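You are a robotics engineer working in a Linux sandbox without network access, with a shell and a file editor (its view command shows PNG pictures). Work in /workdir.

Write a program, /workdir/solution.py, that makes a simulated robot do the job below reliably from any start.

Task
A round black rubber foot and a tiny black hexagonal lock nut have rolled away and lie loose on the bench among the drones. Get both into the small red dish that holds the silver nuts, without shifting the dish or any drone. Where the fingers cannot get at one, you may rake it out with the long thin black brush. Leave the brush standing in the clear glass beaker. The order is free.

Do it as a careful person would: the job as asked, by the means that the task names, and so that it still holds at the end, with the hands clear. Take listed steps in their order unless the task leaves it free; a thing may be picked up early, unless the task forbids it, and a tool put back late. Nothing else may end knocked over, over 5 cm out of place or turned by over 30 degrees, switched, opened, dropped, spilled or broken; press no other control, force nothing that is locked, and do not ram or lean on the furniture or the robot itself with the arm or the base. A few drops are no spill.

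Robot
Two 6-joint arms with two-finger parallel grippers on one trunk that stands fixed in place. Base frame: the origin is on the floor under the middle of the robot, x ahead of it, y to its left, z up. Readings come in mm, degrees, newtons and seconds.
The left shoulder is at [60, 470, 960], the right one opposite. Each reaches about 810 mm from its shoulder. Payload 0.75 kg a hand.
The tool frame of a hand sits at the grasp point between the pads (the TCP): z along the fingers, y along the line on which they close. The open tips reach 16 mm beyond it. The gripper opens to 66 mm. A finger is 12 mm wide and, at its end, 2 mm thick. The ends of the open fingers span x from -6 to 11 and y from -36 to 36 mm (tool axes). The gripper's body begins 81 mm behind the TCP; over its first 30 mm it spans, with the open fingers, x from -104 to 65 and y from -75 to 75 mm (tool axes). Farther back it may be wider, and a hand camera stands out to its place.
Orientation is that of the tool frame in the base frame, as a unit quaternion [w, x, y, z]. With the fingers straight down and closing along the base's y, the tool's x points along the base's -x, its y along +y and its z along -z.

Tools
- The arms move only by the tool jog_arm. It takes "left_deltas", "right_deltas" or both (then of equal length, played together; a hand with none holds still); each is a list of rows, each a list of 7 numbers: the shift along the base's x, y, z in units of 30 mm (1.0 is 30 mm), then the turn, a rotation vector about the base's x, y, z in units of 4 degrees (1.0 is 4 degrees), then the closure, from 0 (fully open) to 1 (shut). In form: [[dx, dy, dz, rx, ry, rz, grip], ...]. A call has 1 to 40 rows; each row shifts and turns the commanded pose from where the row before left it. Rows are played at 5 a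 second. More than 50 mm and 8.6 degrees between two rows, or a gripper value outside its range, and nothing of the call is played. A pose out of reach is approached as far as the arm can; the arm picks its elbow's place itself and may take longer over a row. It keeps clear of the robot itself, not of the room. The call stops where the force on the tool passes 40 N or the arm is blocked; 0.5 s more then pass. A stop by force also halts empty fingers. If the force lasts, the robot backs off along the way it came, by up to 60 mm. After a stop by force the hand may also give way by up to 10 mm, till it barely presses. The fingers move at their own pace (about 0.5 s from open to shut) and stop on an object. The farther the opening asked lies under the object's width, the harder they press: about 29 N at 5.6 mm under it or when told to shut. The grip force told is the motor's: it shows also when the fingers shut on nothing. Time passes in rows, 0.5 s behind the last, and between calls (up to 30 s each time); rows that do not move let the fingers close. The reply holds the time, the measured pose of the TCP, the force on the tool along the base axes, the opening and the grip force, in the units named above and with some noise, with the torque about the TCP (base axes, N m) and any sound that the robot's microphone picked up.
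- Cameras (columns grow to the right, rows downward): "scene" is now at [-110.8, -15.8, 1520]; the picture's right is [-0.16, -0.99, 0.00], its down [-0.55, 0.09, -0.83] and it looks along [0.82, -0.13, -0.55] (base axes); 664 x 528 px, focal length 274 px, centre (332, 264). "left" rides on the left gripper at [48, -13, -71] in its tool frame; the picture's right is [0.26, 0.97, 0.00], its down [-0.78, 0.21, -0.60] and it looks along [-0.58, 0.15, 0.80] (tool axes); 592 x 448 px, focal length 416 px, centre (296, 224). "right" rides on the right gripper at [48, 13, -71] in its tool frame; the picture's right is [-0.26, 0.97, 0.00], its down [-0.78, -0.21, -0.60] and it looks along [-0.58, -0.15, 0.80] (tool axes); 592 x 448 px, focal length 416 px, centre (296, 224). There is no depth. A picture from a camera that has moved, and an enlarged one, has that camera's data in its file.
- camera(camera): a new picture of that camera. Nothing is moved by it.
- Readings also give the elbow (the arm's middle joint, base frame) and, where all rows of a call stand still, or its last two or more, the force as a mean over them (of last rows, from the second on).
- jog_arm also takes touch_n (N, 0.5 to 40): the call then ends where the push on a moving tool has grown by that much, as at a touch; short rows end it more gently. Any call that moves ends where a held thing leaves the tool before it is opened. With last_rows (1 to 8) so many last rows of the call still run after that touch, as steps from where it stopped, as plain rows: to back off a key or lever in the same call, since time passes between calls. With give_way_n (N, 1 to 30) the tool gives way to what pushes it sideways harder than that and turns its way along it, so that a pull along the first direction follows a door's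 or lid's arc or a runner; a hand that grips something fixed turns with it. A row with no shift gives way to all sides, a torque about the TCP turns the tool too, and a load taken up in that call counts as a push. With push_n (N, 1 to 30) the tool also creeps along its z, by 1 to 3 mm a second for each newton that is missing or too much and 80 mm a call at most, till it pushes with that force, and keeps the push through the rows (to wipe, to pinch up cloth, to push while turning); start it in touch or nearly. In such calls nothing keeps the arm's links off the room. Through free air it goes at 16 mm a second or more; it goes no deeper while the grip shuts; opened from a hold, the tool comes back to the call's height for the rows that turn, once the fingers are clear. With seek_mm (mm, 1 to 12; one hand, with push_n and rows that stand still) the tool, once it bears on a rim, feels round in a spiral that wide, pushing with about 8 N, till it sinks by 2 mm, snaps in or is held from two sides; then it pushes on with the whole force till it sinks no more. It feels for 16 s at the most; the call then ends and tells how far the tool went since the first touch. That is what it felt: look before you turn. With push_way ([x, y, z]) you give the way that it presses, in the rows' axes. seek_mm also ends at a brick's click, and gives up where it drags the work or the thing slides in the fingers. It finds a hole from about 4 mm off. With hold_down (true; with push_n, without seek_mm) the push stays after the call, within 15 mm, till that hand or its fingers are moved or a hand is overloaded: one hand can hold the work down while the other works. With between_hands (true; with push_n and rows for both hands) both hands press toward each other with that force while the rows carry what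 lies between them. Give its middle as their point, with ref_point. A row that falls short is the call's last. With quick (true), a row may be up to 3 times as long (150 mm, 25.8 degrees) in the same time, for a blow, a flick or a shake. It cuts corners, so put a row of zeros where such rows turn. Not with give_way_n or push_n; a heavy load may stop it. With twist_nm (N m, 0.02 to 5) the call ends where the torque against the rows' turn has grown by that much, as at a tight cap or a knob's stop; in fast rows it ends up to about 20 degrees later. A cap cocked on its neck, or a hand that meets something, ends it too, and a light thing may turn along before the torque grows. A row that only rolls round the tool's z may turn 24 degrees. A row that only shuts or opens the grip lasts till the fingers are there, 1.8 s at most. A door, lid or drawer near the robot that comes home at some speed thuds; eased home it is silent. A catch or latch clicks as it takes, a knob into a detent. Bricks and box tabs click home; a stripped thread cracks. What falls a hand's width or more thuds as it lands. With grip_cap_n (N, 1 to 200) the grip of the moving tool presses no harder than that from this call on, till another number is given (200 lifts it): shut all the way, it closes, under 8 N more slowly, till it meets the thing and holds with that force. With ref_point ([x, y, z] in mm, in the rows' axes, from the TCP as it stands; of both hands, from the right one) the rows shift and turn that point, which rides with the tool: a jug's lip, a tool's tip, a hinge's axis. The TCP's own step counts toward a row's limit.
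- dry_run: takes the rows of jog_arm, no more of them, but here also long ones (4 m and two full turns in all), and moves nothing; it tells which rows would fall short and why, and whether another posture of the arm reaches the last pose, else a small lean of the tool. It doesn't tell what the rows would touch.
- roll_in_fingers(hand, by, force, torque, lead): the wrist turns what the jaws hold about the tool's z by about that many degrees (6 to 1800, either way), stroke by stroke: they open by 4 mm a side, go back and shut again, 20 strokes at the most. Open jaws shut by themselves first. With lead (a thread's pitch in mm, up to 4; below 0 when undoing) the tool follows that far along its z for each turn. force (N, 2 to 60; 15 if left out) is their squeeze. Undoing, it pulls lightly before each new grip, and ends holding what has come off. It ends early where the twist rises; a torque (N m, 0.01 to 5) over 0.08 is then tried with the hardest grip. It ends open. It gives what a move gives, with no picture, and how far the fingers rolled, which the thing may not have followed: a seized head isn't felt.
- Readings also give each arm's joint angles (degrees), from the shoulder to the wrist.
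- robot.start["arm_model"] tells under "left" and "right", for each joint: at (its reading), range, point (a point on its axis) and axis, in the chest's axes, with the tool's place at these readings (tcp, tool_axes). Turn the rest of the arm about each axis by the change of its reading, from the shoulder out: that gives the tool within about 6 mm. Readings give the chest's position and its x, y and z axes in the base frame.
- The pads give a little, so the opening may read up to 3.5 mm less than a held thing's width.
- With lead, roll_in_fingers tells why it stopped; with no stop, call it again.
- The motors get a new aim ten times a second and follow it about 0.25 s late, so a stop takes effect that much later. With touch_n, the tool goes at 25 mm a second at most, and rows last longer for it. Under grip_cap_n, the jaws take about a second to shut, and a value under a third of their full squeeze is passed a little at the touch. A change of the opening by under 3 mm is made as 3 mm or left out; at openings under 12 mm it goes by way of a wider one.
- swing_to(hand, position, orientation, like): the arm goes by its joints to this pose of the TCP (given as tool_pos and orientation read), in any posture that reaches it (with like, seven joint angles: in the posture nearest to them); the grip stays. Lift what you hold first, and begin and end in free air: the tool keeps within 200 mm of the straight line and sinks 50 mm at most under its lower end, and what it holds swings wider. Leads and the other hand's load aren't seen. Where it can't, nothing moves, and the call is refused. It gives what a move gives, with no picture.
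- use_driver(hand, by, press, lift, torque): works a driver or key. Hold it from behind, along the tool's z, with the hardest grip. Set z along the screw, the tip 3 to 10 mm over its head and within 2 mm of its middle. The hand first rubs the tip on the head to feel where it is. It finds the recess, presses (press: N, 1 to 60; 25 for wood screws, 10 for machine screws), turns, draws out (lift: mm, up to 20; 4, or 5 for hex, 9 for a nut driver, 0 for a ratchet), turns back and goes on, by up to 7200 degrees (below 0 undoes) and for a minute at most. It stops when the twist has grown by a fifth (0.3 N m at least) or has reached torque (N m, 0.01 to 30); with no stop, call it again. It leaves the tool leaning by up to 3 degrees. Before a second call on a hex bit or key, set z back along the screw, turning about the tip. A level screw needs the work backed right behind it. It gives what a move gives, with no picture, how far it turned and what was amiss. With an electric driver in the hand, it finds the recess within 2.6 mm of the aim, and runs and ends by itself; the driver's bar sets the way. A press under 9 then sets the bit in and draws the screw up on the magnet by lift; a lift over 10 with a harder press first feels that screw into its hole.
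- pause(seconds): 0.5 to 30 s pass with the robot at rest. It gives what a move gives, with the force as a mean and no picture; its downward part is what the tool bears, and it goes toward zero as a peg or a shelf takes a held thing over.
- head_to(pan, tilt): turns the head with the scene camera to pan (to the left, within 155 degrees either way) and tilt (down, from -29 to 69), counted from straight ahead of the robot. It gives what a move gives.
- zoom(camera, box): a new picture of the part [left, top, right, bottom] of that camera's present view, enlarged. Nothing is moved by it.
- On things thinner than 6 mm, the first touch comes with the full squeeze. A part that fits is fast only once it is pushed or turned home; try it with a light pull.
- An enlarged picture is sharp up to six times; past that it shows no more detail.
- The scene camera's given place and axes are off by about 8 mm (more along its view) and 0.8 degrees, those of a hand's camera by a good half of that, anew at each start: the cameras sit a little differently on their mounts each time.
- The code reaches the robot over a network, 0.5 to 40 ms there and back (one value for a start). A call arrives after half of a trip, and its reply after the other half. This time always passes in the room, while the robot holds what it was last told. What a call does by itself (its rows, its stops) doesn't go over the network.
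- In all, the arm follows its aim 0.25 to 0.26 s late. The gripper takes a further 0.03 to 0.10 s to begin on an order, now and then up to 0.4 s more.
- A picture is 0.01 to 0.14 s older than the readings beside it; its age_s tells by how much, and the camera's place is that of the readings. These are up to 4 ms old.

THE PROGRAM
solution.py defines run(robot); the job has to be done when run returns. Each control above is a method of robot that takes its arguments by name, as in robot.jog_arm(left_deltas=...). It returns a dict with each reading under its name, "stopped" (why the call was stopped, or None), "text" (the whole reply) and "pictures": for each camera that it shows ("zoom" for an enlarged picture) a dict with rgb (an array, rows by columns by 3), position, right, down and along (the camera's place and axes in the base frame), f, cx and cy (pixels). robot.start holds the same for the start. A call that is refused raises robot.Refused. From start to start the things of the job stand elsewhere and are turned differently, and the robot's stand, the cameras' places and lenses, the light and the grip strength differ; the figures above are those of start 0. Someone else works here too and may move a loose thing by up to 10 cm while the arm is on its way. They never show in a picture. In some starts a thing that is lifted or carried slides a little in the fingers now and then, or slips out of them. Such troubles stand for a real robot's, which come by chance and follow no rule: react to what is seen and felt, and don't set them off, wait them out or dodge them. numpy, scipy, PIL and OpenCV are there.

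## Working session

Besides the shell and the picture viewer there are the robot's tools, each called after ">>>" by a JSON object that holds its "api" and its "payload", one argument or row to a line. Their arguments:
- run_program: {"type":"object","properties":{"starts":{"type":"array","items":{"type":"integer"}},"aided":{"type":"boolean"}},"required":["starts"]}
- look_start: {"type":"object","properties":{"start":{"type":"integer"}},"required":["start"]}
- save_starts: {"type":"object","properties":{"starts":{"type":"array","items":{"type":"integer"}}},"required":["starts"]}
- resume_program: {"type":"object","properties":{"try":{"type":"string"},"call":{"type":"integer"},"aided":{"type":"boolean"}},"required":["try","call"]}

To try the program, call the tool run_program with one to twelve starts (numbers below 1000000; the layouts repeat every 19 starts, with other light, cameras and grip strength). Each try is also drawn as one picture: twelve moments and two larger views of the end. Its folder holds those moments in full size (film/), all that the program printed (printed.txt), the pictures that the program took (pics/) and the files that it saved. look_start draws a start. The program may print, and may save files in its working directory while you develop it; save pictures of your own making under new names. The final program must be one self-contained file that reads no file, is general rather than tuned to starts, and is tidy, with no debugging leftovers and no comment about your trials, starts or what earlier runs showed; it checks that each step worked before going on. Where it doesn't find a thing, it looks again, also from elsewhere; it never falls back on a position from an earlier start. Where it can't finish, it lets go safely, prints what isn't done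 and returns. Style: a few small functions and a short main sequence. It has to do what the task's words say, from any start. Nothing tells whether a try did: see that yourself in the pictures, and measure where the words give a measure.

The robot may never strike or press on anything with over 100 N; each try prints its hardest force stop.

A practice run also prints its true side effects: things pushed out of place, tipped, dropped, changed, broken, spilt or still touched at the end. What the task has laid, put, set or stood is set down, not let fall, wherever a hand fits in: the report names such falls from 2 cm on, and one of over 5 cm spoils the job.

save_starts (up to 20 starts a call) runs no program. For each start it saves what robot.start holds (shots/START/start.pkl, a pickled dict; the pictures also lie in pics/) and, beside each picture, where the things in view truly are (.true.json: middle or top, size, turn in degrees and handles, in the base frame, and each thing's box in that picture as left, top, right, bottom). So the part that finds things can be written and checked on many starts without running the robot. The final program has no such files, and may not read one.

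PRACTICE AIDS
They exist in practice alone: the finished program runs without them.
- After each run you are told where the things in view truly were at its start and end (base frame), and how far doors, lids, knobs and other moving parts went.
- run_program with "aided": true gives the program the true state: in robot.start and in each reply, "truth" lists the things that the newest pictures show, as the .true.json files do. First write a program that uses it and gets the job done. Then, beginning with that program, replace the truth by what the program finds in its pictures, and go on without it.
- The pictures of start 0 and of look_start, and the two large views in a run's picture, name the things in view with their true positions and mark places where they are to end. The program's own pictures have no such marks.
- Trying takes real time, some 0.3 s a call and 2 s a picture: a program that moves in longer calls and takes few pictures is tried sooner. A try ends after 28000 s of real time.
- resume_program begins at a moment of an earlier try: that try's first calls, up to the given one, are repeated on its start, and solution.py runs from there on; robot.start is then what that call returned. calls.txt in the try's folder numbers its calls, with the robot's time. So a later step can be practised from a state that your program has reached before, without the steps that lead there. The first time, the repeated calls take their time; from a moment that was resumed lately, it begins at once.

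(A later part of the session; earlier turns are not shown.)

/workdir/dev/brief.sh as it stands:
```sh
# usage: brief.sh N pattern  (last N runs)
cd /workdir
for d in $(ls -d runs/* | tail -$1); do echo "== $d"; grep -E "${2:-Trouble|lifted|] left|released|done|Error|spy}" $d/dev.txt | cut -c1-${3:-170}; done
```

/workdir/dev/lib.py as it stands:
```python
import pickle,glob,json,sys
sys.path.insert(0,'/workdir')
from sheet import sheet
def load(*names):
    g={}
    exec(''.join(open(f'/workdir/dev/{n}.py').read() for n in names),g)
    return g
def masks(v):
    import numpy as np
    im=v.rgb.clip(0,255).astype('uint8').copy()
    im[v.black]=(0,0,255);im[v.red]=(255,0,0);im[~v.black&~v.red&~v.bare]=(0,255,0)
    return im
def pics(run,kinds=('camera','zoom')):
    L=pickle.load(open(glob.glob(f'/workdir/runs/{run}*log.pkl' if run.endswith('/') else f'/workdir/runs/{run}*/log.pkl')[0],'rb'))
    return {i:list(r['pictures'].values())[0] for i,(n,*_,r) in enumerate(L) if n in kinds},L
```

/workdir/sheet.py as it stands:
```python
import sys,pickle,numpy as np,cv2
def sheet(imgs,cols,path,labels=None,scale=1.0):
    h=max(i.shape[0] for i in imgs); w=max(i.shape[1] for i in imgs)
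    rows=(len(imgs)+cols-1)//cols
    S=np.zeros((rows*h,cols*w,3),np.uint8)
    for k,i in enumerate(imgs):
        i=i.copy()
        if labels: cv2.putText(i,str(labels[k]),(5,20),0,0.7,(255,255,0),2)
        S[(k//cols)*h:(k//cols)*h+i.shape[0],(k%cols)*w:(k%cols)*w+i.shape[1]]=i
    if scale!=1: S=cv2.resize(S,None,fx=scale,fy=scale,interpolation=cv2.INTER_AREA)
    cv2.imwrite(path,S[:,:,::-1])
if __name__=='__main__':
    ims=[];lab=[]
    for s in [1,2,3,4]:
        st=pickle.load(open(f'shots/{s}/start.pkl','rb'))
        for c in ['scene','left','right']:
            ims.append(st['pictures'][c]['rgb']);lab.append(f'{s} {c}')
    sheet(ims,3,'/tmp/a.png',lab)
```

>>> {"api": "run_program", "payload": {
  "starts": [32,33,34,35,36,37,38,39],
  "aided": true
}}

```text
start 32: the program ran to its end; ended at 244 s after 191 calls; force stops 0; side effects: none; picture: runs/031_start32/film.png
truly, at the start (base frame, mm): rubber foot middle [326.0, -104.0, 911.0], turned 49.0 degrees; nut dish middle [460.0, 38.0, 911.0], turned -8.0 degrees; flux brush middle [347.0, 152.0, 906.0], turned -90.0 degrees; lab beaker middle [512.0, 404.0, 947.0], turned -37.0 degrees; cargo drone tracking ball middle [362.0, -509.0, 1109.0], turned 178.0 degrees; cargo drone tracking ball middle [361.0, -493.0, 1076.0], turned 178.0 degrees; screw-on propeller middle [323.0, -425.0, 1000.0], turned -90.0 degrees; cargo drone motor middle [329.0, -436.0, 987.0], turned to -0.0 degrees (shut 0.0, open 360.0); propeller nut middle [362.0, -418.0, 938.0], turned -90.0 degrees; cargo drone middle [439.0, -578.0, 1000.0], turned 178.0 degrees; long-range drone motor middle [362.0, -418.0, 920.0], turned to 0.0 degrees (shut 0.0, open 360.0); screw-on propeller middle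 [535.0, -432.0, 1000.0], turned -90.0 degrees; screw-on propeller middle [310.0, -720.0, 1000.0], turned -90.0 degrees; cargo drone motor middle [541.0, -443.0, 987.0], turned to -0.0 degrees (shut 0.0, open 360.0); cargo drone motor middle [320.0, -713.0, 987.0], turned to -0.0 degrees (shut 0.0, open 360.0); cargo drone tracking ball middle [567.0, -536.0, 1000.0], turned 178.0 degrees
truly, at the end (base frame, mm): rubber foot middle [449.0, 38.0, 913.0], turned 23.0 degrees; nut dish middle [460.0, 38.0, 911.0], turned -7.0 degrees; lock nut middle [485.0, 38.0, 908.0], turned -135.0 degrees; flux brush middle [529.0, 385.0, 971.0], turned 133.0 degrees; lab beaker middle [512.0, 404.0, 947.0], turned -38.0 degrees; cargo drone tracking ball middle [362.0, -509.0, 1109.0], turned 178.0 degrees; cargo drone tracking ball middle [361.0, -493.0, 1076.0], turned 178.0 degrees; screw-on propeller middle [323.0, -425.0, 1000.0], turned -90.0 degrees; cargo drone motor middle [329.0, -436.0, 987.0], turned to -0.0 degrees (shut 0.0, open 360.0); propeller nut middle [362.0, -418.0, 938.0], turned -90.0 degrees; long-range drone motor middle [362.0, -418.0, 920.0], turned to 0.0 degrees (shut 0.0, open 360.0); cargo drone middle [439.0, -578.0, 1000.0], turned 178.0 degrees; screw-on propeller middle [535.0, -432.0, 1000.0], turned -90.0 degrees; screw-on propeller middle [310.0, -720.0, 1000.0], turned -90.0 degrees; cargo drone motor middle [541.0, -443.0, 987.0], turned to -0.0 degrees (shut 0.0, open 360.0); cargo drone motor middle [320.0, -713.0, 987.0], turned to -0.0 degrees (shut 0.0, open 360.0)
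truly, parts that move: cargo drone motor turns from 0 (shut) to 360 (open) degrees: -0 at the start, -0 to -0 on the way, -0 at the end; long-range drone motor turns from 0 (shut) to 360 (open) degrees: 0 at the start, 0 to 0 on the way, 0 at the end; cargo drone motor turns from 0 (shut) to 360 (open) degrees: -0 at the start, -0 to -0 on the way, -0 at the end; cargo drone motor turns from 0 (shut) to 360 (open) degrees: -0 at the start, -0 to -0 on the way, -0 at the end; long-range drone motor turns from 0 (shut) to 360 (open) degrees: 0 at the start, 0 to 0 on the way, 0 at the end; long-range drone motor turns from 0 (shut) to 360 (open) degrees: 0 at the start, 0 to 0 on the way, 0 at the end; long-range drone motor turns from 0 (shut) to 360 (open) degrees: 0 at the start, 0 to 0 on the way, 0 at the end; cargo drone motor turns from 0 (shut) to 360 (open) degrees: -0 at the start, -0 to -0 on the way, -0 at the end

start 33: the program ran to its end; ended at 184 s after 147 calls; force stops 0; side effects: none; picture: runs/031_start33/film.png
truly, at the start (base frame, mm): rubber foot middle [375.0, -159.0, 911.0], turned -148.0 degrees; nut dish middle [462.0, -17.0, 911.0], turned 26.0 degrees; lock nut middle [360.0, -313.0, 904.0], turned -70.0 degrees; flux brush middle [347.0, 52.0, 906.0], turned -90.0 degrees; lab beaker middle [419.0, 290.0, 947.0], turned 156.0 degrees; propeller nut middle [391.0, -275.0, 938.0], turned -90.0 degrees; long-range drone motor middle [391.0, -275.0, 920.0], turned to 0.0 degrees (shut 0.0, open 360.0); spare nut middle [444.0, -45.0, 906.0], turned 46.0 degrees; spare nut middle [469.0, -34.0, 906.0], turned 50.0 degrees; spare nut middle [486.0, -19.0, 906.0], turned 33.0 degrees; calibration key middle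 [605.0, 563.0, 945.0], slid to -0.0 (shut 0.0, open 2.0); propeller middle [532.0, -241.0, 904.0], turned 157.0 degrees; pitch stick middle [653.0, 571.0, 969.0], turned to 0.0 degrees (shut 0.0, open 24.0); scout drone motor middle [695.0, 359.0, 1059.0], turned to -0.0 degrees (shut 0.0, open 360.0); roll gimbal middle [653.0, 571.0, 936.0], turned to -0.0 degrees (shut 0.0, open 24.0); long-range drone middle [485.0, -405.0, 945.0], turned -94.0 degrees
truly, at the end (base frame, mm): rubber foot middle [453.0, -24.0, 913.0], turned -155.0 degrees; nut dish middle [462.0, -17.0, 911.0], turned 26.0 degrees; lock nut middle [474.0, -8.0, 906.0], turned 41.0 degrees; flux brush middle [425.0, 265.0, 985.0], turned 129.0 degrees; lab beaker middle [418.0, 290.0, 947.0], turned 156.0 degrees; cargo drone tracking ball middle [362.0, -609.0, 1109.0], turned 178.0 degrees; cargo drone tracking ball middle [361.0, -593.0, 1076.0], turned 178.0 degrees; screw-on propeller middle [323.0, -525.0, 1000.0], turned -90.0 degrees; cargo drone motor middle [329.0, -536.0, 987.0], turned to -0.0 degrees (shut 0.0, open 360.0); propeller nut middle [362.0, -518.0, 938.0], turned -90.0 degrees; long-range drone motor middle [362.0, -518.0, 920.0], turned to 0.0 degrees (shut 0.0, open 360.0); propeller nut middle [391.0, -275.0, 938.0], turned -90.0 degrees; long-range drone motor middle [391.0, -275.0, 920.0], turned to 0.0 degrees (shut 0.0, open 360.0); screw-on propeller middle [535.0, -532.0, 1000.0], turned -90.0 degrees; long-range drone middle [485.0, -405.0, 945.0], turned -94.0 degrees; cargo drone motor middle [541.0, -543.0, 987.0], turned to -0.0 degrees (shut 0.0, open 360.0)
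truly, parts that move: long-range drone motor turns from 0 (shut) to 360 (open) degrees: 0 at the start, 0 to 0 on the way, 0 at the end; calibration key slides from 0 (shut) to 2 (open) mm: -0 at the start, -0 to -0 on the way, -0 at the end; pitch stick turns from 0 (shut) to 24 (open) degrees: 0 at the start, 0 to 0 on the way, 0 at the end; scout drone motor turns from 0 (shut) to 360 (open) degrees: -0 at the start, -0 to -0 on the way, -0 at the end; roll gimbal turns from 0 (shut) to 24 (open) degrees: -0 at the start, -0 to -0 on the way, -0 at the end; long-range drone motor turns from 0 (shut) to 360 (open) degrees: 0 at the start, 0 to 0 on the way, 0 at the end; cargo drone motor turns from 0 (shut) to 360 (open) degrees: -0 at the start, -0 to -0 on the way, -0 at the end; long-range drone motor turns from 0 (shut) to 360 (open) degrees: 0 at the start, 0 to 0 on the way, 0 at the end

start 34: the program ran to its end; ended at 175 s after 142 calls; force stops 0; side effects: none; picture: runs/031_start34/film.png
truly, at the start (base frame, mm): rubber foot middle [372.0, -36.0, 911.0], turned 43.0 degrees; nut dish middle [480.0, -70.0, 911.0], turned -90.0 degrees; lock nut middle [360.0, -263.0, 904.0], turned -70.0 degrees; flux brush middle [347.0, 102.0, 906.0], turned -90.0 degrees; lab beaker middle [556.0, 158.0, 947.0], turned 157.0 degrees; propeller nut middle [391.0, -225.0, 938.0], turned -90.0 degrees; long-range drone motor middle [391.0, -225.0, 920.0], turned to 0.0 degrees (shut 0.0, open 360.0); spare nut middle [461.0, -68.0, 906.0], turned -67.0 degrees; spare nut middle [468.0, -91.0, 906.0], turned -84.0 degrees; spare nut middle [494.0, -94.0, 906.0], turned -55.0 degrees; spare nut middle [497.0, -71.0, 906.0], turned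 -41.0 degrees; spare nut middle [496.0, -48.0, 906.0], turned -75.0 degrees; propeller middle [532.0, -191.0, 904.0], turned 157.0 degrees; calibration key middle [605.0, 613.0, 945.0], slid to -0.0 (shut 0.0, open 2.0); long-range drone middle [485.0, -355.0, 945.0], turned -94.0 degrees; scout drone motor middle [695.0, 409.0, 1059.0], turned to -0.0 degrees (shut 0.0, open 360.0)
truly, at the end (base frame, mm): rubber foot middle [477.0, -58.0, 913.0], turned 47.0 degrees; nut dish middle [480.0, -70.0, 911.0], turned -90.0 degrees; lock nut middle [477.0, -84.0, 906.0], turned -143.0 degrees; flux brush middle [557.0, 140.0, 977.0], turned 118.0 degrees; lab beaker middle [556.0, 158.0, 947.0], turned 157.0 degrees; cargo drone tracking ball middle [362.0, -559.0, 1109.0], turned 178.0 degrees; cargo drone tracking ball middle [361.0, -543.0, 1076.0], turned 178.0 degrees; screw-on propeller middle [323.0, -475.0, 1000.0], turned -90.0 degrees; cargo drone motor middle [329.0, -486.0, 987.0], turned to -0.0 degrees (shut 0.0, open 360.0); propeller nut middle [362.0, -468.0, 938.0], turned -90.0 degrees; long-range drone motor middle [362.0, -468.0, 920.0], turned to 0.0 degrees (shut 0.0, open 360.0); cargo drone middle [439.0, -628.0, 1000.0], turned 178.0 degrees; screw-on propeller middle [535.0, -482.0, 1000.0], turned -90.0 degrees; cargo drone motor middle [541.0, -493.0, 987.0], turned to -0.0 degrees (shut 0.0, open 360.0); propeller nut middle [391.0, -225.0, 938.0], turned -90.0 degrees; long-range drone middle [485.0, -355.0, 945.0], turned -94.0 degrees
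truly, parts that move: long-range drone motor turns from 0 (shut) to 360 (open) degrees: 0 at the start, 0 to 0 on the way, 0 at the end; calibration key slides from 0 (shut) to 2 (open) mm: -0 at the start, -0 to -0 on the way, -0 at the end; scout drone motor turns from 0 (shut) to 360 (open) degrees: -0 at the start, -0 to -0 on the way, -0 at the end; long-range drone motor turns from 0 (shut) to 360 (open) degrees: 0 at the start, 0 to 0 on the way, 0 at the end; long-range drone motor turns from 0 (shut) to 360 (open) degrees: 0 at the start, 0 to 0 on the way, 0 at the end; cargo drone motor turns from 0 (shut) to 360 (open) degrees: -0 at the start, -0 to -0 on the way, -0 at the end; cargo drone motor turns from 0 (shut) to 360 (open) degrees: -0 at the start, -0 to -0 on the way, -0 at the end; cargo drone motor turns from 0 (shut) to 360 (open) degrees: -0 at the start, -0 to -0 on the way, -0 at the end

start 35: the program ran to its end; ended at 182 s after 144 calls; force stops 0; side effects: none; picture: runs/031_start35/film.png
truly, at the start (base frame, mm): rubber foot middle [404.0, 45.0, 911.0], turned 117.0 degrees; nut dish middle [480.0, -20.0, 911.0], turned -90.0 degrees; lock nut middle [360.0, -213.0, 904.0], turned -70.0 degrees; flux brush middle [347.0, 152.0, 906.0], turned -90.0 degrees; lab beaker middle [419.0, 135.0, 947.0], turned 99.0 degrees; propeller nut middle [391.0, -175.0, 938.0], turned -90.0 degrees; long-range drone motor middle [391.0, -175.0, 920.0], turned to 0.0 degrees (shut 0.0, open 360.0); spare nut middle [468.0, -41.0, 906.0], turned -84.0 degrees; spare nut middle [461.0, -18.0, 906.0], turned -67.0 degrees; spare nut middle [494.0, -44.0, 906.0], turned -55.0 degrees; screw-on propeller middle [323.0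, -425.0, 1000.0], turned -90.0 degrees; spare nut middle [497.0, -21.0, 906.0], turned -41.0 degrees; cargo drone motor middle [329.0, -436.0, 987.0], turned to -0.0 degrees (shut 0.0, open 360.0); spare nut middle [496.0, 2.0, 906.0], turned -75.0 degrees; long-range drone middle [484.0, -305.0, 945.0], turned -94.0 degrees; propeller nut middle [678.0, 213.0, 1078.0], turned -90.0 degrees
truly, at the end (base frame, mm): rubber foot middle [478.0, -5.0, 913.0], turned 99.0 degrees; nut dish middle [480.0, -20.0, 911.0], turned -90.0 degrees; lock nut middle [482.0, -29.0, 906.0], turned 124.0 degrees; flux brush middle [417.0, 111.0, 972.0], turned 99.0 degrees; lab beaker middle [419.0, 135.0, 947.0], turned 99.0 degrees; cargo drone tracking ball middle [361.0, -509.0, 1109.0], turned 178.0 degrees; cargo drone tracking ball middle [361.0, -493.0, 1076.0], turned 178.0 degrees; screw-on propeller middle [323.0, -425.0, 1000.0], turned -90.0 degrees; cargo drone motor middle [329.0, -436.0, 987.0], turned to -0.0 degrees (shut 0.0, open 360.0); propeller nut middle [361.0, -418.0, 938.0], turned -90.0 degrees; long-range drone motor middle [361.0, -418.0, 920.0], turned to 0.0 degrees (shut 0.0, open 360.0); cargo drone middle [439.0, -578.0, 1000.0], turned 178.0 degrees; screw-on propeller middle [535.0, -432.0, 1000.0], turned -90.0 degrees; screw-on propeller middle [310.0, -720.0, 1000.0], turned -90.0 degrees; cargo drone motor middle [541.0, -443.0, 987.0], turned to -0.0 degrees (shut 0.0, open 360.0); cargo drone motor middle [320.0, -713.0, 987.0], turned to -0.0 degrees (shut 0.0, open 360.0)
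truly, parts that move: long-range drone motor turns from 0 (shut) to 360 (open) degrees: 0 at the start, 0 to 0 on the way, 0 at the end; cargo drone motor turns from 0 (shut) to 360 (open) degrees: -0 at the start, -0 to -0 on the way, -0 at the end; cargo drone motor turns from 0 (shut) to 360 (open) degrees: -0 at the start, -0 to -0 on the way, -0 at the end; long-range drone motor turns from 0 (shut) to 360 (open) degrees: 0 at the start, 0 to 0 on the way, 0 at the end; cargo drone motor turns from 0 (shut) to 360 (open) degrees: -0 at the start, -0 to -0 on the way, -0 at the end; long-range drone motor turns from 0 (shut) to 360 (open) degrees: 0 at the start, 0 to 0 on the way, 0 at the end; long-range drone motor turns from 0 (shut) to 360 (open) degrees: 0 at the start, 0 to 0 on the way, 0 at the end; cargo drone motor turns from 0 (shut) to 360 (open) degrees: -0 at the start, -0 to -0 on the way, -0 at the end

start 36: the program ran to its end; ended at 188 s after 144 calls; force stops 0; side effects: none; picture: runs/031_start36/film.png
truly, at the start (base frame, mm): rubber foot middle [324.0, -52.0, 911.0], turned 154.0 degrees; nut dish middle [447.0, 22.0, 911.0], turned 159.0 degrees; lock nut middle [360.0, -263.0, 904.0], turned -70.0 degrees; flux brush middle [347.0, 102.0, 906.0], turned -90.0 degrees; lab beaker middle [398.0, 318.0, 947.0], turned -74.0 degrees; cargo drone tracking ball middle [362.0, -559.0, 1109.0], turned 178.0 degrees; cargo drone tracking ball middle [361.0, -543.0, 1076.0], turned 178.0 degrees; screw-on propeller middle [323.0, -475.0, 1000.0], turned -90.0 degrees; cargo drone motor middle [329.0, -486.0, 987.0], turned to -0.0 degrees (shut 0.0, open 360.0); propeller nut middle [362.0, -468.0, 938.0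], turned -90.0 degrees; long-range drone motor middle [362.0, -468.0, 920.0], turned to 0.0 degrees (shut 0.0, open 360.0); cargo drone middle [439.0, -628.0, 1000.0], turned 178.0 degrees; screw-on propeller middle [535.0, -482.0, 1000.0], turned -90.0 degrees; cargo drone motor middle [541.0, -493.0, 987.0], turned to -0.0 degrees (shut 0.0, open 360.0); long-range drone middle [485.0, -355.0, 945.0], turned -94.0 degrees; cargo drone tracking ball middle [567.0, -586.0, 1000.0], turned 178.0 degrees
truly, at the end (base frame, mm): rubber foot middle [461.0, 22.0, 913.0], turned -179.0 degrees; nut dish middle [447.0, 22.0, 911.0], turned 159.0 degrees; lock nut middle [423.0, 33.0, 906.0], turned -113.0 degrees; flux brush middle [408.0, 300.0, 978.0], turned 152.0 degrees; lab beaker middle [397.0, 318.0, 947.0], turned -74.0 degrees; cargo drone tracking ball middle [362.0, -559.0, 1109.0], turned 178.0 degrees; cargo drone tracking ball middle [361.0, -543.0, 1076.0], turned 178.0 degrees; screw-on propeller middle [323.0, -475.0, 1000.0], turned -90.0 degrees; cargo drone motor middle [329.0, -486.0, 987.0], turned to -0.0 degrees (shut 0.0, open 360.0); propeller nut middle [362.0, -468.0, 938.0], turned -90.0 degrees; long-range drone motor middle [362.0, -468.0, 920.0], turned to 0.0 degrees (shut 0.0, open 360.0); cargo drone middle [439.0, -628.0, 1000.0], turned 178.0 degrees; screw-on propeller middle [535.0, -482.0, 1000.0], turned -90.0 degrees; cargo drone motor middle [541.0, -493.0, 987.0], turned to -0.0 degrees (shut 0.0, open 360.0); propeller nut middle [391.0, -225.0, 938.0], turned -90.0 degrees; long-range drone middle [485.0, -355.0, 945.0], turned -94.0 degrees
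truly, parts that move: cargo drone motor turns from 0 (shut) to 360 (open) degrees: -0 at the start, -0 to -0 on the way, -0 at the end; long-range drone motor turns from 0 (shut) to 360 (open) degrees: 0 at the start, 0 to 0 on the way, 0 at the end; cargo drone motor turns from 0 (shut) to 360 (open) degrees: -0 at the start, -0 to -0 on the way, -0 at the end; long-range drone motor turns from 0 (shut) to 360 (open) degrees: 0 at the start, 0 to 0 on the way, 0 at the end; long-range drone motor turns from 0 (shut) to 360 (open) degrees: 0 at the start, 0 to 0 on the way, 0 at the end; cargo drone motor turns from 0 (shut) to 360 (open) degrees: -0 at the start, -0 to -0 on the way, -0 at the end; long-range drone motor turns from 0 (shut) to 360 (open) degrees: 0 at the start, 0 to 0 on the way, 0 at the end; long-range drone motor turns from 0 (shut) to 360 (open) degrees: 0 at the start, 0 to 0 on the way, 0 at the end

start 37: the program ran to its end; ended at 180 s after 146 calls; force stops 0; side effects: none; picture: runs/031_start37/film.png
truly, at the start (base frame, mm): rubber foot middle [363.0, -22.0, 911.0], turned 38.0 degrees; nut dish middle [390.0, 81.0, 911.0], turned -89.0 degrees; flux brush middle [297.0, 202.0, 906.0], turned -90.0 degrees; lab beaker middle [418.0, 295.0, 947.0], turned -112.0 degrees; cargo drone tracking ball middle [312.0, -459.0, 1109.0], turned 178.0 degrees; cargo drone tracking ball middle [311.0, -443.0, 1076.0], turned 178.0 degrees; screw-on propeller middle [273.0, -375.0, 1000.0], turned -90.0 degrees; cargo drone motor middle [279.0, -386.0, 987.0], turned to -0.0 degrees (shut 0.0, open 360.0); cargo drone middle [389.0, -528.0, 1000.0], turned 178.0 degrees; screw-on propeller middle [260.0, -670.0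, 1000.0], turned -90.0 degrees; screw-on propeller middle [485.0, -382.0, 1000.0], turned -90.0 degrees; long-range drone motor middle [312.0, -368.0, 920.0], turned to 0.0 degrees (shut 0.0, open 360.0); cargo drone motor middle [491.0, -393.0, 987.0], turned to -0.0 degrees (shut 0.0, open 360.0); cargo drone tracking ball middle [517.0, -486.0, 1000.0], turned 178.0 degrees; spare nut middle [373.0, 109.0, 906.0], turned -70.0 degrees; propeller nut middle [502.0, -386.0, 938.0], turned -90.0 degrees
truly, at the end (base frame, mm): rubber foot middle [388.0, 93.0, 913.0], turned 83.0 degrees; nut dish middle [390.0, 81.0, 911.0], turned -89.0 degrees; lock nut middle [389.0, 72.0, 906.0], turned -146.0 degrees; flux brush middle [422.0, 270.0, 977.0], turned 141.0 degrees; lab beaker middle [418.0, 295.0, 947.0], turned -112.0 degrees; cargo drone tracking ball middle [312.0, -459.0, 1109.0], turned 178.0 degrees; cargo drone tracking ball middle [311.0, -443.0, 1076.0], turned 178.0 degrees; screw-on propeller middle [273.0, -375.0, 1000.0], turned -90.0 degrees; cargo drone motor middle [279.0, -386.0, 987.0], turned to -0.0 degrees (shut 0.0, open 360.0); cargo drone middle [389.0, -528.0, 1000.0], turned 178.0 degrees; long-range drone motor middle [312.0, -368.0, 920.0], turned to 0.0 degrees (shut 0.0, open 360.0); screw-on propeller middle [260.0, -670.0, 1000.0], turned -90.0 degrees; screw-on propeller middle [485.0, -382.0, 1000.0], turned -90.0 degrees; cargo drone motor middle [270.0, -663.0, 987.0], turned to -0.0 degrees (shut 0.0, open 360.0); cargo drone motor middle [491.0, -393.0, 987.0], turned to -0.0 degrees (shut 0.0, open 360.0); cargo drone tracking ball middle [517.0, -486.0, 1000.0], turned 178.0 degrees
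truly, parts that move: cargo drone motor turns from 0 (shut) to 360 (open) degrees: -0 at the start, -0 to -0 on the way, -0 at the end; long-range drone motor turns from 0 (shut) to 360 (open) degrees: 0 at the start, 0 to 0 on the way, 0 at the end; cargo drone motor turns from 0 (shut) to 360 (open) degrees: -0 at the start, -0 to -0 on the way, -0 at the end; long-range drone motor turns from 0 (shut) to 360 (open) degrees: 0 at the start, 0 to 0 on the way, 0 at the end; long-range drone motor turns from 0 (shut) to 360 (open) degrees: 0 at the start, 0 to 0 on the way, 0 at the end; cargo drone motor turns from 0 (shut) to 360 (open) degrees: -0 at the start, -0 to -0 on the way, -0 at the end; long-range drone motor turns from 0 (shut) to 360 (open) degrees: 0 at the start, 0 to 0 on the way, 0 at the end; long-range drone motor turns from 0 (shut) to 360 (open) degrees: 0 at the start, 0 to 0 on the way, 0 at the end

start 38: the program ran to its end; ended at 183 s after 143 calls; force stops 0; side effects: none; picture: runs/031_start38/film.png
truly, at the start (base frame, mm): rubber foot middle [480.0, -165.0, 911.0], turned -97.0 degrees; nut dish middle [513.0, -24.0, 911.0], turned 171.0 degrees; lock nut middle [410.0, -263.0, 904.0], turned -70.0 degrees; flux brush middle [397.0, 102.0, 906.0], turned -90.0 degrees; lab beaker middle [582.0, 111.0, 947.0], turned -136.0 degrees; propeller nut middle [441.0, -225.0, 938.0], turned -90.0 degrees; long-range drone motor middle [441.0, -225.0, 920.0], turned to 0.0 degrees (shut 0.0, open 360.0); spare nut middle [487.0, -34.0, 906.0], turned -154.0 degrees; spare nut middle [494.0, -9.0, 906.0], turned 177.0 degrees; spare nut middle [510.0, -41.0, 906.0], turned -140.0 degrees; spare nut middle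 [518.0, -6.0, 906.0], turned -166.0 degrees; spare nut middle [533.0, -43.0, 906.0], turned -174.0 degrees; spare nut middle [544.0, -12.0, 906.0], turned -170.0 degrees; screw-on propeller middle [373.0, -475.0, 1000.0], turned -90.0 degrees; propeller middle [581.0, -191.0, 904.0], turned 157.0 degrees; cargo drone motor middle [379.0, -486.0, 987.0], turned to -0.0 degrees (shut 0.0, open 360.0)
truly, at the end (base frame, mm): rubber foot middle [528.0, -22.0, 913.0], turned -74.0 degrees; nut dish middle [513.0, -24.0, 911.0], turned 171.0 degrees; lock nut middle [510.0, -29.0, 906.0], turned 90.0 degrees; flux brush middle [581.0, 86.0, 971.0], turned 94.0 degrees; lab beaker middle [582.0, 111.0, 947.0], turned -136.0 degrees; cargo drone tracking ball middle [411.0, -559.0, 1109.0], turned 178.0 degrees; cargo drone tracking ball middle [411.0, -543.0, 1076.0], turned 178.0 degrees; screw-on propeller middle [373.0, -475.0, 1000.0], turned -90.0 degrees; cargo drone motor middle [379.0, -486.0, 987.0], turned to -0.0 degrees (shut 0.0, open 360.0); propeller nut middle [411.0, -468.0, 938.0], turned -90.0 degrees; long-range drone motor middle [411.0, -468.0, 920.0], turned to 0.0 degrees (shut 0.0, open 360.0); cargo drone middle [489.0, -628.0, 1000.0], turned 178.0 degrees; propeller nut middle [441.0, -225.0, 938.0], turned -90.0 degrees; screw-on propeller middle [585.0, -482.0, 1000.0], turned -90.0 degrees; cargo drone motor middle [591.0, -493.0, 987.0], turned to -0.0 degrees (shut 0.0, open 360.0); long-range drone motor middle [441.0, -225.0, 920.0], turned to 0.0 degrees (shut 0.0, open 360.0)
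truly, parts that move: long-range drone motor turns from 0 (shut) to 360 (open) degrees: 0 at the start, 0 to 0 on the way, 0 at the end; cargo drone motor turns from 0 (shut) to 360 (open) degrees: -0 at the start, -0 to -0 on the way, -0 at the end; cargo drone motor turns from 0 (shut) to 360 (open) degrees: -0 at the start, -0 to -0 on the way, -0 at the end; long-range drone motor turns from 0 (shut) to 360 (open) degrees: 0 at the start, 0 to 0 on the way, 0 at the end; cargo drone motor turns from 0 (shut) to 360 (open) degrees: -0 at the start, -0 to -0 on the way, -0 at the end; long-range drone motor turns from 0 (shut) to 360 (open) degrees: 0 at the start, 0 to 0 on the way, 0 at the end; long-range drone motor turns from 0 (shut) to 360 (open) degrees: 0 at the start, 0 to 0 on the way, 0 at the end; training drone motor turns from 0 (shut) to 360 (open) degrees: -0 at the start, -0 to -0 on the way, -0 at the end

start 39: the program ran to its end; ended at 206 s after 172 calls; force stops 0; side effects: none; picture: runs/031_start39/film.png
truly, at the start (base frame, mm): rubber foot middle [453.0, -201.0, 911.0], turned 180.0 degrees; nut dish middle [494.0, -38.0, 911.0], turned -73.0 degrees; lock nut middle [410.0, -313.0, 904.0], turned -70.0 degrees; flux brush middle [397.0, 52.0, 906.0], turned -90.0 degrees; lab beaker middle [624.0, 220.0, 947.0], turned 159.0 degrees; spare nut middle [476.0, -42.0, 906.0], turned -50.0 degrees; long-range drone motor middle [441.0, -275.0, 920.0], turned to 0.0 degrees (shut 0.0, open 360.0); spare nut middle [470.0, -16.0, 906.0], turned -54.0 degrees; spare nut middle [488.0, -62.0, 906.0], turned -67.0 degrees; spare nut middle [514.0, -57.0, 906.0], turned -38.0 degrees; spare nut middle [502.0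, -12.0, 906.0], turned -58.0 degrees; spare nut middle [510.0, -34.0, 906.0], turned -24.0 degrees; calibration key middle [655.0, 563.0, 945.0], slid to -0.0 (shut 0.0, open 2.0)
truly, at the end (base frame, mm): rubber foot middle [492.0, -26.0, 913.0], turned -179.0 degrees; nut dish middle [494.0, -38.0, 911.0], turned -73.0 degrees; lock nut middle [504.0, -57.0, 906.0], turned 173.0 degrees; flux brush middle [622.0, 204.0, 978.0], turned 121.0 degrees; lab beaker middle [624.0, 221.0, 947.0], turned 158.0 degrees; cargo drone tracking ball middle [412.0, -609.0, 1109.0], turned 178.0 degrees; cargo drone tracking ball middle [411.0, -593.0, 1076.0], turned 178.0 degrees; screw-on propeller middle [373.0, -525.0, 1000.0], turned -90.0 degrees; cargo drone motor middle [379.0, -536.0, 987.0], turned to -0.0 degrees (shut 0.0, open 360.0); propeller nut middle [412.0, -518.0, 938.0], turned -90.0 degrees; long-range drone motor middle [412.0, -518.0, 920.0], turned to 0.0 degrees (shut 0.0, open 360.0); propeller nut middle [441.0, -275.0, 938.0], turned -90.0 degrees; long-range drone motor middle [441.0, -275.0, 920.0], turned to 0.0 degrees (shut 0.0, open 360.0); long-range drone middle [535.0, -405.0, 945.0], turned -94.0 degrees; screw-on propeller middle [585.0, -532.0, 1000.0], turned -90.0 degrees; cargo drone middle [489.0, -678.0, 1000.0], turned 178.0 degrees
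truly, parts that move: long-range drone motor turns from 0 (shut) to 360 (open) degrees: 0 at the start, 0 to 0 on the way, 0 at the end; calibration key slides from 0 (shut) to 2 (open) mm: -0 at the start, -0 to -0 on the way, -0 at the end; long-range drone motor turns from 0 (shut) to 360 (open) degrees: 0 at the start, 0 to 0 on the way, 0 at the end; long-range drone motor turns from 0 (shut) to 360 (open) degrees: 0 at the start, 0 to 0 on the way, 0 at the end; cargo drone motor turns from 0 (shut) to 360 (open) degrees: -0 at the start, -0 to -0 on the way, -0 at the end; cargo drone motor turns from 0 (shut) to 360 (open) degrees: -0 at the start, -0 to -0 on the way, -0 at the end; cargo drone motor turns from 0 (shut) to 360 (open) degrees: -0 at the start, -0 to -0 on the way, -0 at the end; long-range drone motor turns from 0 (shut) to 360 (open) degrees: 0 at the start, 0 to 0 on the way, 0 at the end
```

```bash
cd /workdir; sh dev/brief.sh 8 "Trouble|letting go [lr]|] left|released|done|Error|spy" 150
```

```text
== runs/031_start32
Trouble: the lock nut is no longer before the fingers
Trouble: the lock nut is no longer before the fingers
[92 116] letting go lock nut 8.9 ('err', ([ 4. , -0.7]), 'z', 907.0, 'tilt', 37, 'dish', [460.0, 38.0])
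[94 119] left lock nut ('err', ([ 1.2, -2. ]), 'z', 900.0, 'tilt', 49, 'dish', [460.0, 38.0])
[136 173] letting go rubber foot 21.0 ('err', ([2.8, 3.3]), 'z', 905.0, 'tilt', 4, 'dish', [460.0, 38.0])
[138 176] left rubber foot ('err', ([2.9, 2.3]), 'z', 902.0, 'tilt', 0, 'dish', [460.0, 38.0])
[183 236] released ('brush-beaker', ([ 17., -19.,  24.]), [894.0, 1048.0], 'tilt', 58, 'beaker', [512.0, 404.0, 947.0], 0)
All done.
== runs/031_start33
[46 56] letting go lock nut 8.6 ('err', ([-3.1, -1.9]), 'z', 906.0, 'tilt', 24, 'dish', [462.0, -17.0])
[48 59] left lock nut ('err', ([2.7, 0.8]), 'z', 902.0, 'tilt', 0, 'dish', [462.0, -17.0])
[88 108] letting go rubber foot 21.0 ('err', ([-1.2, -1.3]), 'z', 904.0, 'tilt', 1, 'dish', [462.0, -17.0])
[90 111] left rubber foot ('err', ([-1.2, -1.3]), 'z', 902.0, 'tilt', 0, 'dish', [462.0, -17.0])
[139 176] released ('brush-beaker', ([  7., -25.,  38.]), [903.0, 1067.0], 'tilt', 88, 'beaker', [418.0, 290.0, 947.0], 0)
All done.
== runs/031_start34
[42 52] letting go lock nut 8.7 ('err', ([0., 3.]), 'z', 911.0, 'tilt', 13, 'dish', [480.0, -70.0])
[44 55] left lock nut ('err', ([-2.,  2.]), 'z', 902.0, 'tilt', 0, 'dish', [480.0, -70.0])
[84 101] letting go rubber foot 20.9 ('err', ([-1.,  2.]), 'z', 907.0, 'tilt', 1, 'dish', [480.0, -70.0])
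[86 104] left rubber foot ('err', ([-1.,  2.]), 'z', 902.0, 'tilt', 0, 'dish', [480.0, -70.0])
[134 168] released ('brush-beaker', ([  1., -18.,  30.]), [900.0, 1054.0], 'tilt', 81, 'beaker', [556.0, 158.0, 947.0], 0)
All done.
== runs/031_start35
[41 54] letting go lock nut 9.9 ('err', ([-4.,  4.]), 'z', 909.0, 'tilt', 22, 'dish', [480.0, -20.0])
[43 57] left lock nut ('err', ([ 3., -3.]), 'z', 899.0, 'tilt', 98, 'dish', [480.0, -20.0])
[89 110] letting go rubber foot 19.8 ('err', ([0., 1.]), 'z', 903.0, 'tilt', 2, 'dish', [480.0, -20.0])
[91 114] left rubber foot ('err', ([1., 1.]), 'z', 902.0, 'tilt', 0, 'dish', [480.0, -20.0])
[136 175] released ('brush-beaker', ([ -2., -24.,  25.]), [894.0, 1049.0], 'tilt', 60, 'beaker', [419.0, 135.0, 947.0], 0)
All done.
== runs/031_start36
[43 57] letting go lock nut 9.0 ('err', ([1.9, 2.1]), 'z', 909.0, 'tilt', 31, 'dish', [447.0, 22.0])
[45 60] left lock nut ('err', ([ 3.3, -1.7]), 'z', 902.0, 'tilt', 0, 'dish', [447.0, 22.0])
[88 113] letting go rubber foot 20.5 ('err', ([ 1.3, -3. ]), 'z', 903.0, 'tilt', 5, 'dish', [447.0, 22.0])
[90 116] left rubber foot ('err', ([ 0.9, -2. ]), 'z', 902.0, 'tilt', 0, 'dish', [447.0, 22.0])
[136 179] released ('brush-beaker', ([ 11., -18.,  31.]), [902.0, 1053.0], 'tilt', 86, 'beaker', [397.0, 318.0, 947.0], 0)
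All done.
== runs/031_start37
[43 52] letting go lock nut 9.9 ('err', ([-2.9,  2.2]), 'z', 908.0, 'tilt', 24, 'dish', [390.0, 81.0])
[45 56] left lock nut ('err', ([1. , 0.2]), 'z', 902.0, 'tilt', 0, 'dish', [390.0, 81.0])
[84 104] letting go rubber foot 21.4 ('err', ([-0.9,  1.8]), 'z', 907.0, 'tilt', 0, 'dish', [390.0, 81.0])
[86 107] left rubber foot ('err', ([0. , 0.8]), 'z', 902.0, 'tilt', 0, 'dish', [390.0, 81.0])
[138 173] released ('brush-beaker', ([  4., -25.,  30.]), [899.0, 1054.0], 'tilt', 78, 'beaker', [418.0, 295.0, 947.0], 0)
All done.
== runs/031_start38
[43 55] letting go lock nut 9.9 ('err', ([2.2, 3.1]), 'z', 906.0, 'tilt', 20, 'dish', [513.0, -24.0])
[45 59] left lock nut ('err', ([-8.8,  2.4]), 'z', 899.0, 'tilt', 98, 'dish', [513.0, -24.0])
[87 108] letting go rubber foot 20.5 ('err', ([ 1.3, -0.3]), 'z', 907.0, 'tilt', 1, 'dish', [513.0, -24.0])
[89 112] left rubber foot ('err', ([ 1.5, -1.3]), 'z', 902.0, 'tilt', 0, 'dish', [513.0, -24.0])
[135 175] released ('brush-beaker', ([ -1., -25.,  24.]), [894.0, 1048.0], 'tilt', 58, 'beaker', [582.0, 111.0, 947.0], 0)
All done.
== runs/031_start39
Trouble: the lock nut is no longer before the fingers
[65 74] letting go lock nut 10.1 ('err', ([0.8, 1.2]), 'z', 906.0, 'tilt', 23, 'dish', [494.0, -38.0])
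[67 78] left lock nut ('err', ([ 0.9, -2. ]), 'z', 902.0, 'tilt', 0, 'dish', [494.0, -38.0])
[106 123] letting go rubber foot 21.0 ('err', ([ 2.1, -1.6]), 'z', 902.0, 'tilt', 1, 'dish', [494.0, -38.0])
[108 126] left rubber foot ('err', ([ 2.1, -1.6]), 'z', 902.0, 'tilt', 0, 'dish', [494.0, -38.0])
[164 199] released ('brush-beaker', ([ -2., -17.,  31.]), [903.0, 1053.0], 'tilt', 92, 'beaker', [624.0, 221.0, 947.0], 0)
All done.
```

View /workdir/runs/031_start32/film.png

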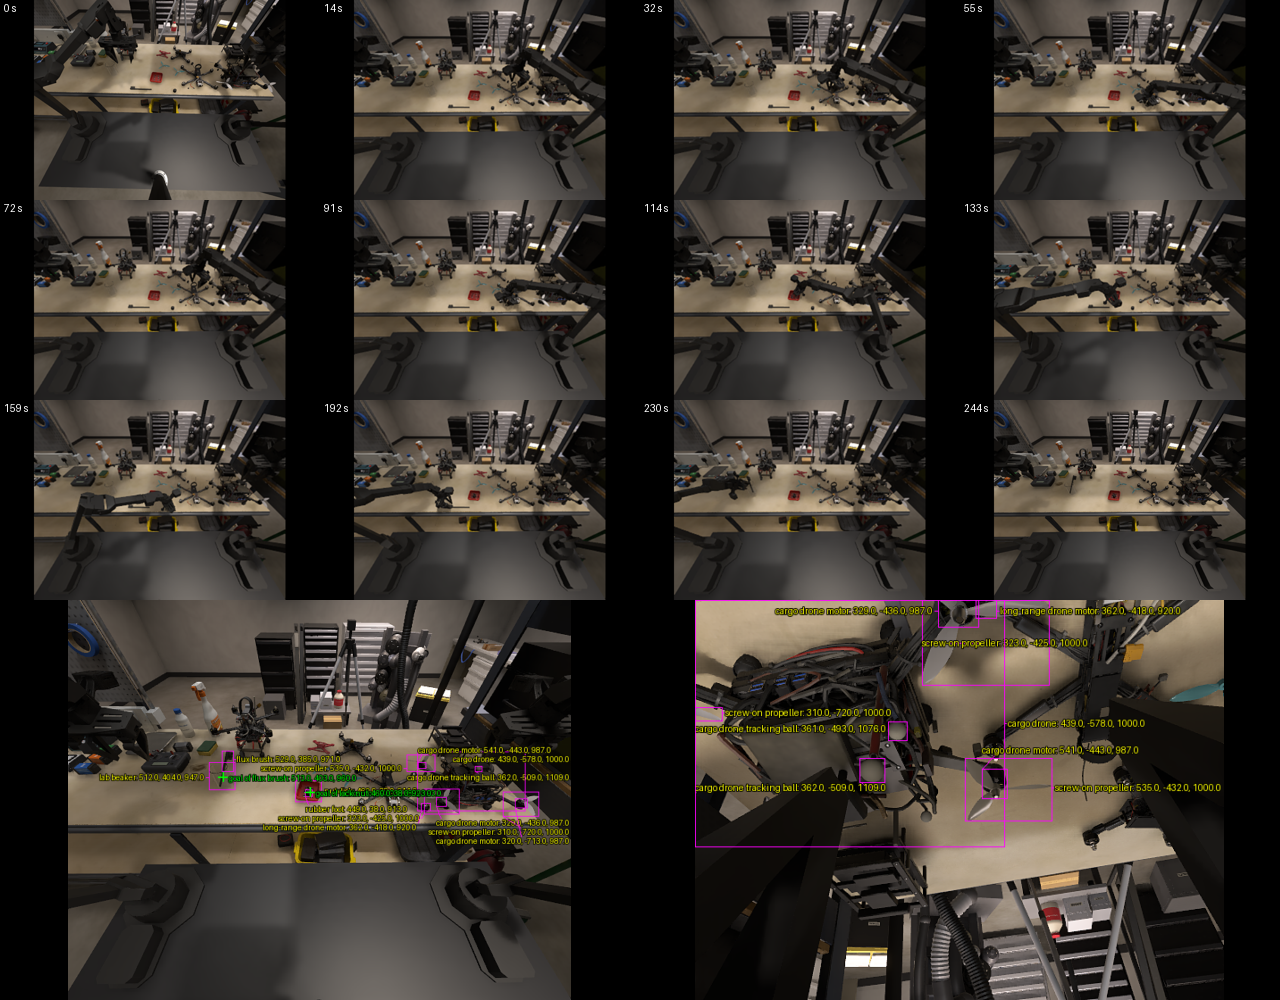

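```bash
cd /workdir; grep -v "mount" runs/031_start32/dev.txt | head -36 | cut -c1-200;  grep -v "mount" runs/031_start39/dev.txt | head -14 | cut -c1-200
```

```text
[10 7] contents s(-2,-17) s(21,-16) s(-22,12) s(0,18) s(-25,-15) s(27,16)
[10 7] bench scene beaker [532. 419. 995.] dish (([477.5,  45.8]), 315) sights [[[377.0, -207.0]], [[343.0, -99.0]], [[355.0, 208.0]]] placed ['s']
[10 7] plan lock nut 17.1 right tilt 0 swing 70 elbow 99
[13 15] locate lock nut [-21.1 -10.1   0. ] ('true', [360.0, -213.0, 904.0], 0, ([-3.9, -4.6, -4. ]))
[13 15] track [0.4 0.4 0. ] 77
[15 18] track [ 2.7 -0.8  0. ] 71
[25 29] touch 900.1 [1.9, 0.1, 9.5] 
Trouble: the lock nut is no longer before the fingers
[34 37] contents s(1,18) s(-1,-17) s(21,-16) s(-22,12) s(-25,-15) s(27,16)
[34 37] bench scene beaker [532. 419. 995.] dish (([477.5,  45.8]), 324) sights [[[377.0, -207.0]], [[343.0, -99.0]], [[355.0, 208.0]]] placed ['s']
[34 37] plan lock nut 17.1 right tilt 0 swing 70 elbow 99
[37 44] locate lock nut [-21.2  -9.2   0. ] ('true', [360.0, -213.0, 904.0], 0, ([-3.9, -3.7, -4. ]))
[37 44] track [-0.1  0.4  0. ] 79
[39 47] track [ 3.3 -2.4  0. ] 71
[49 58] touch 900.1 [-2.1, -2.6, 9.2] 
Trouble: the lock nut is no longer before the fingers
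[58 66] contents s(1,18) s(21,-16) s(-22,12) s(-2,-18) s(-26,-15) s(27,16)
[58 66] bench scene beaker [532. 419. 995.] dish (([477.4,  45.8]), 318) sights [[[377.0, -207.0]], [[343.0, -99.0]], [[355.0, 208.0]]] placed ['s']
[58 66] plan lock nut 17.1 right tilt 0 swing 70 elbow 99
[61 73] locate lock nut [-21.1  -9.    0. ] ('true', [360.0, -213.0, 904.0], 0, ([-3.9, -3.4, -4. ]))
[61 73] track [ 0.4 -0.1  0. ] 75
[63 76] track [ 2.9 -1.6  0. ] 68
[74 88] touch 900.0 [1.1, 0.5, 10.5] 
[75 88] track [ 2.4 -1.6  0. ] 46
[80 94] track [-0.3  0.3  0. ] 51
[80 94] centred 900.0 [1.5 0.1 1.1]
[83 103] lifted lock nut 8.9 base [ 2.1 -0.  15.8] shift [-15.7 -12.    0. ]
[83 103] spot [-26.  -1.   0.] 0.2 right tilt 35 swing 5 elbow 56
[85 108] dish [-1.5 -3.1 -3.5] twist [-0.9  1.3 -1.7] seen 199 ('true', [460.0, 38.0, 911.0], 0, ([  0.2,  -7.4, -14.4]))
[87 109] dish [ 1.2 -1.4 -2.2] twist [-0.5  1.3 -1.6] seen 168 ('true', [460.0, 38.0, 911.0], 0, ([  1.2,  -6.7, -14.9]))
[92 116] letting go lock nut 8.9 ('err', ([ 4. , -0.7]), 'z', 907.0, 'tilt', 37, 'dish', [460.0, 38.0])
[94 119] left lock nut ('err', ([ 1.2, -2. ]), 'z', 900.0, 'tilt', 49, 'dish', [460.0, 38.0])
[102 126] contents l(-27,-7) s(1,18) s(21,-16) s(-22,12) s(-2,-18) s(-26,-15) s(27,16)
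[102 126] bench scene beaker [532. 419. 995.] dish (([477.4,  45.8]), 318) sights [[], [[343.0, -99.0]], [[355.0, 208.0]]] placed ['l', 's']
[102 126] plan rubber foot 10.0 left tilt 30 swing 0 elbow 61
[105 133] locate rubber foot [-22.6   8.7   0. ] ('true', [326.0, -104.0, 911.0], 0, ([ -5.2,  14.1, -11. ]))
[10 7] contents s(-1,-18) s(22,-16) s(-21,11) s(28,16) s(1,17) s(-25,-15)
[10 7] bench scene beaker [624. 219. 995.] dish (([497.9, -42.9]), 310) sights [[[417.0, -321.0]], [[461.0, -209.0]], [[391.0, 96.0]]] placed ['s']
[10 7] plan lock nut 16.4 right tilt 5 swing -70 elbow 106
[13 14] locate lock nut [-19.9  10.3   0. ] ('true', [410.0, -313.0, 904.0], 0, ([-12.9,   2.4,  -4. ]))
[13 14] track [-0.1 -0.1  0. ] 88
[15 16] track [ 4.9 -0.3  0. ] 79
[24 27] touch 900.7 [0.2, -0.1, 7.7] 
Trouble: the lock nut is no longer before the fingers
[33 33] contents s(-1,-18) s(-21,11) s(28,16) s(22,-16) s(-24,-15) s(2,18)
[33 33] bench scene beaker [624. 219. 995.] dish (([498. , -42.8]), 313) sights [[[384.0, -247.0]], [[461.0, -208.0]], [[391.0, 96.0]]] placed ['s']
[33 33] plan lock nut 0.5 right tilt 0 swing 10 elbow 103
[36 38] locate lock nut [-10.6   9.3   0. ] ('true', [377.0, -239.0, 904.0], 0, ([-4.1,  1.7, -4. ]))
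[36 38] track [-0.1 -0.1  0. ] 74
[38 42] track [ 1.6 -3.   0. ] 71
```

```bash
cd /workdir; python - <<'E'
import sys;sys.path.insert(0,'/workdir/dev')
from lib import *
import numpy as np
ims=[];ks=[]
P,L=pics('031_start32/')
for k in (15,26,50,75,80):
    ims.append(P[k]['rgb']);ks.append(k)
    ims.append((255*(P[k]['rgb']/255.)**0.5).astype('uint8'));ks.append(k)
sheet(ims[:2]+ims[2:4]+ims[8:],2,'/tmp/a.png',[15,15,26,26,80,80],1.0)
E
```

```text
(no output)
```

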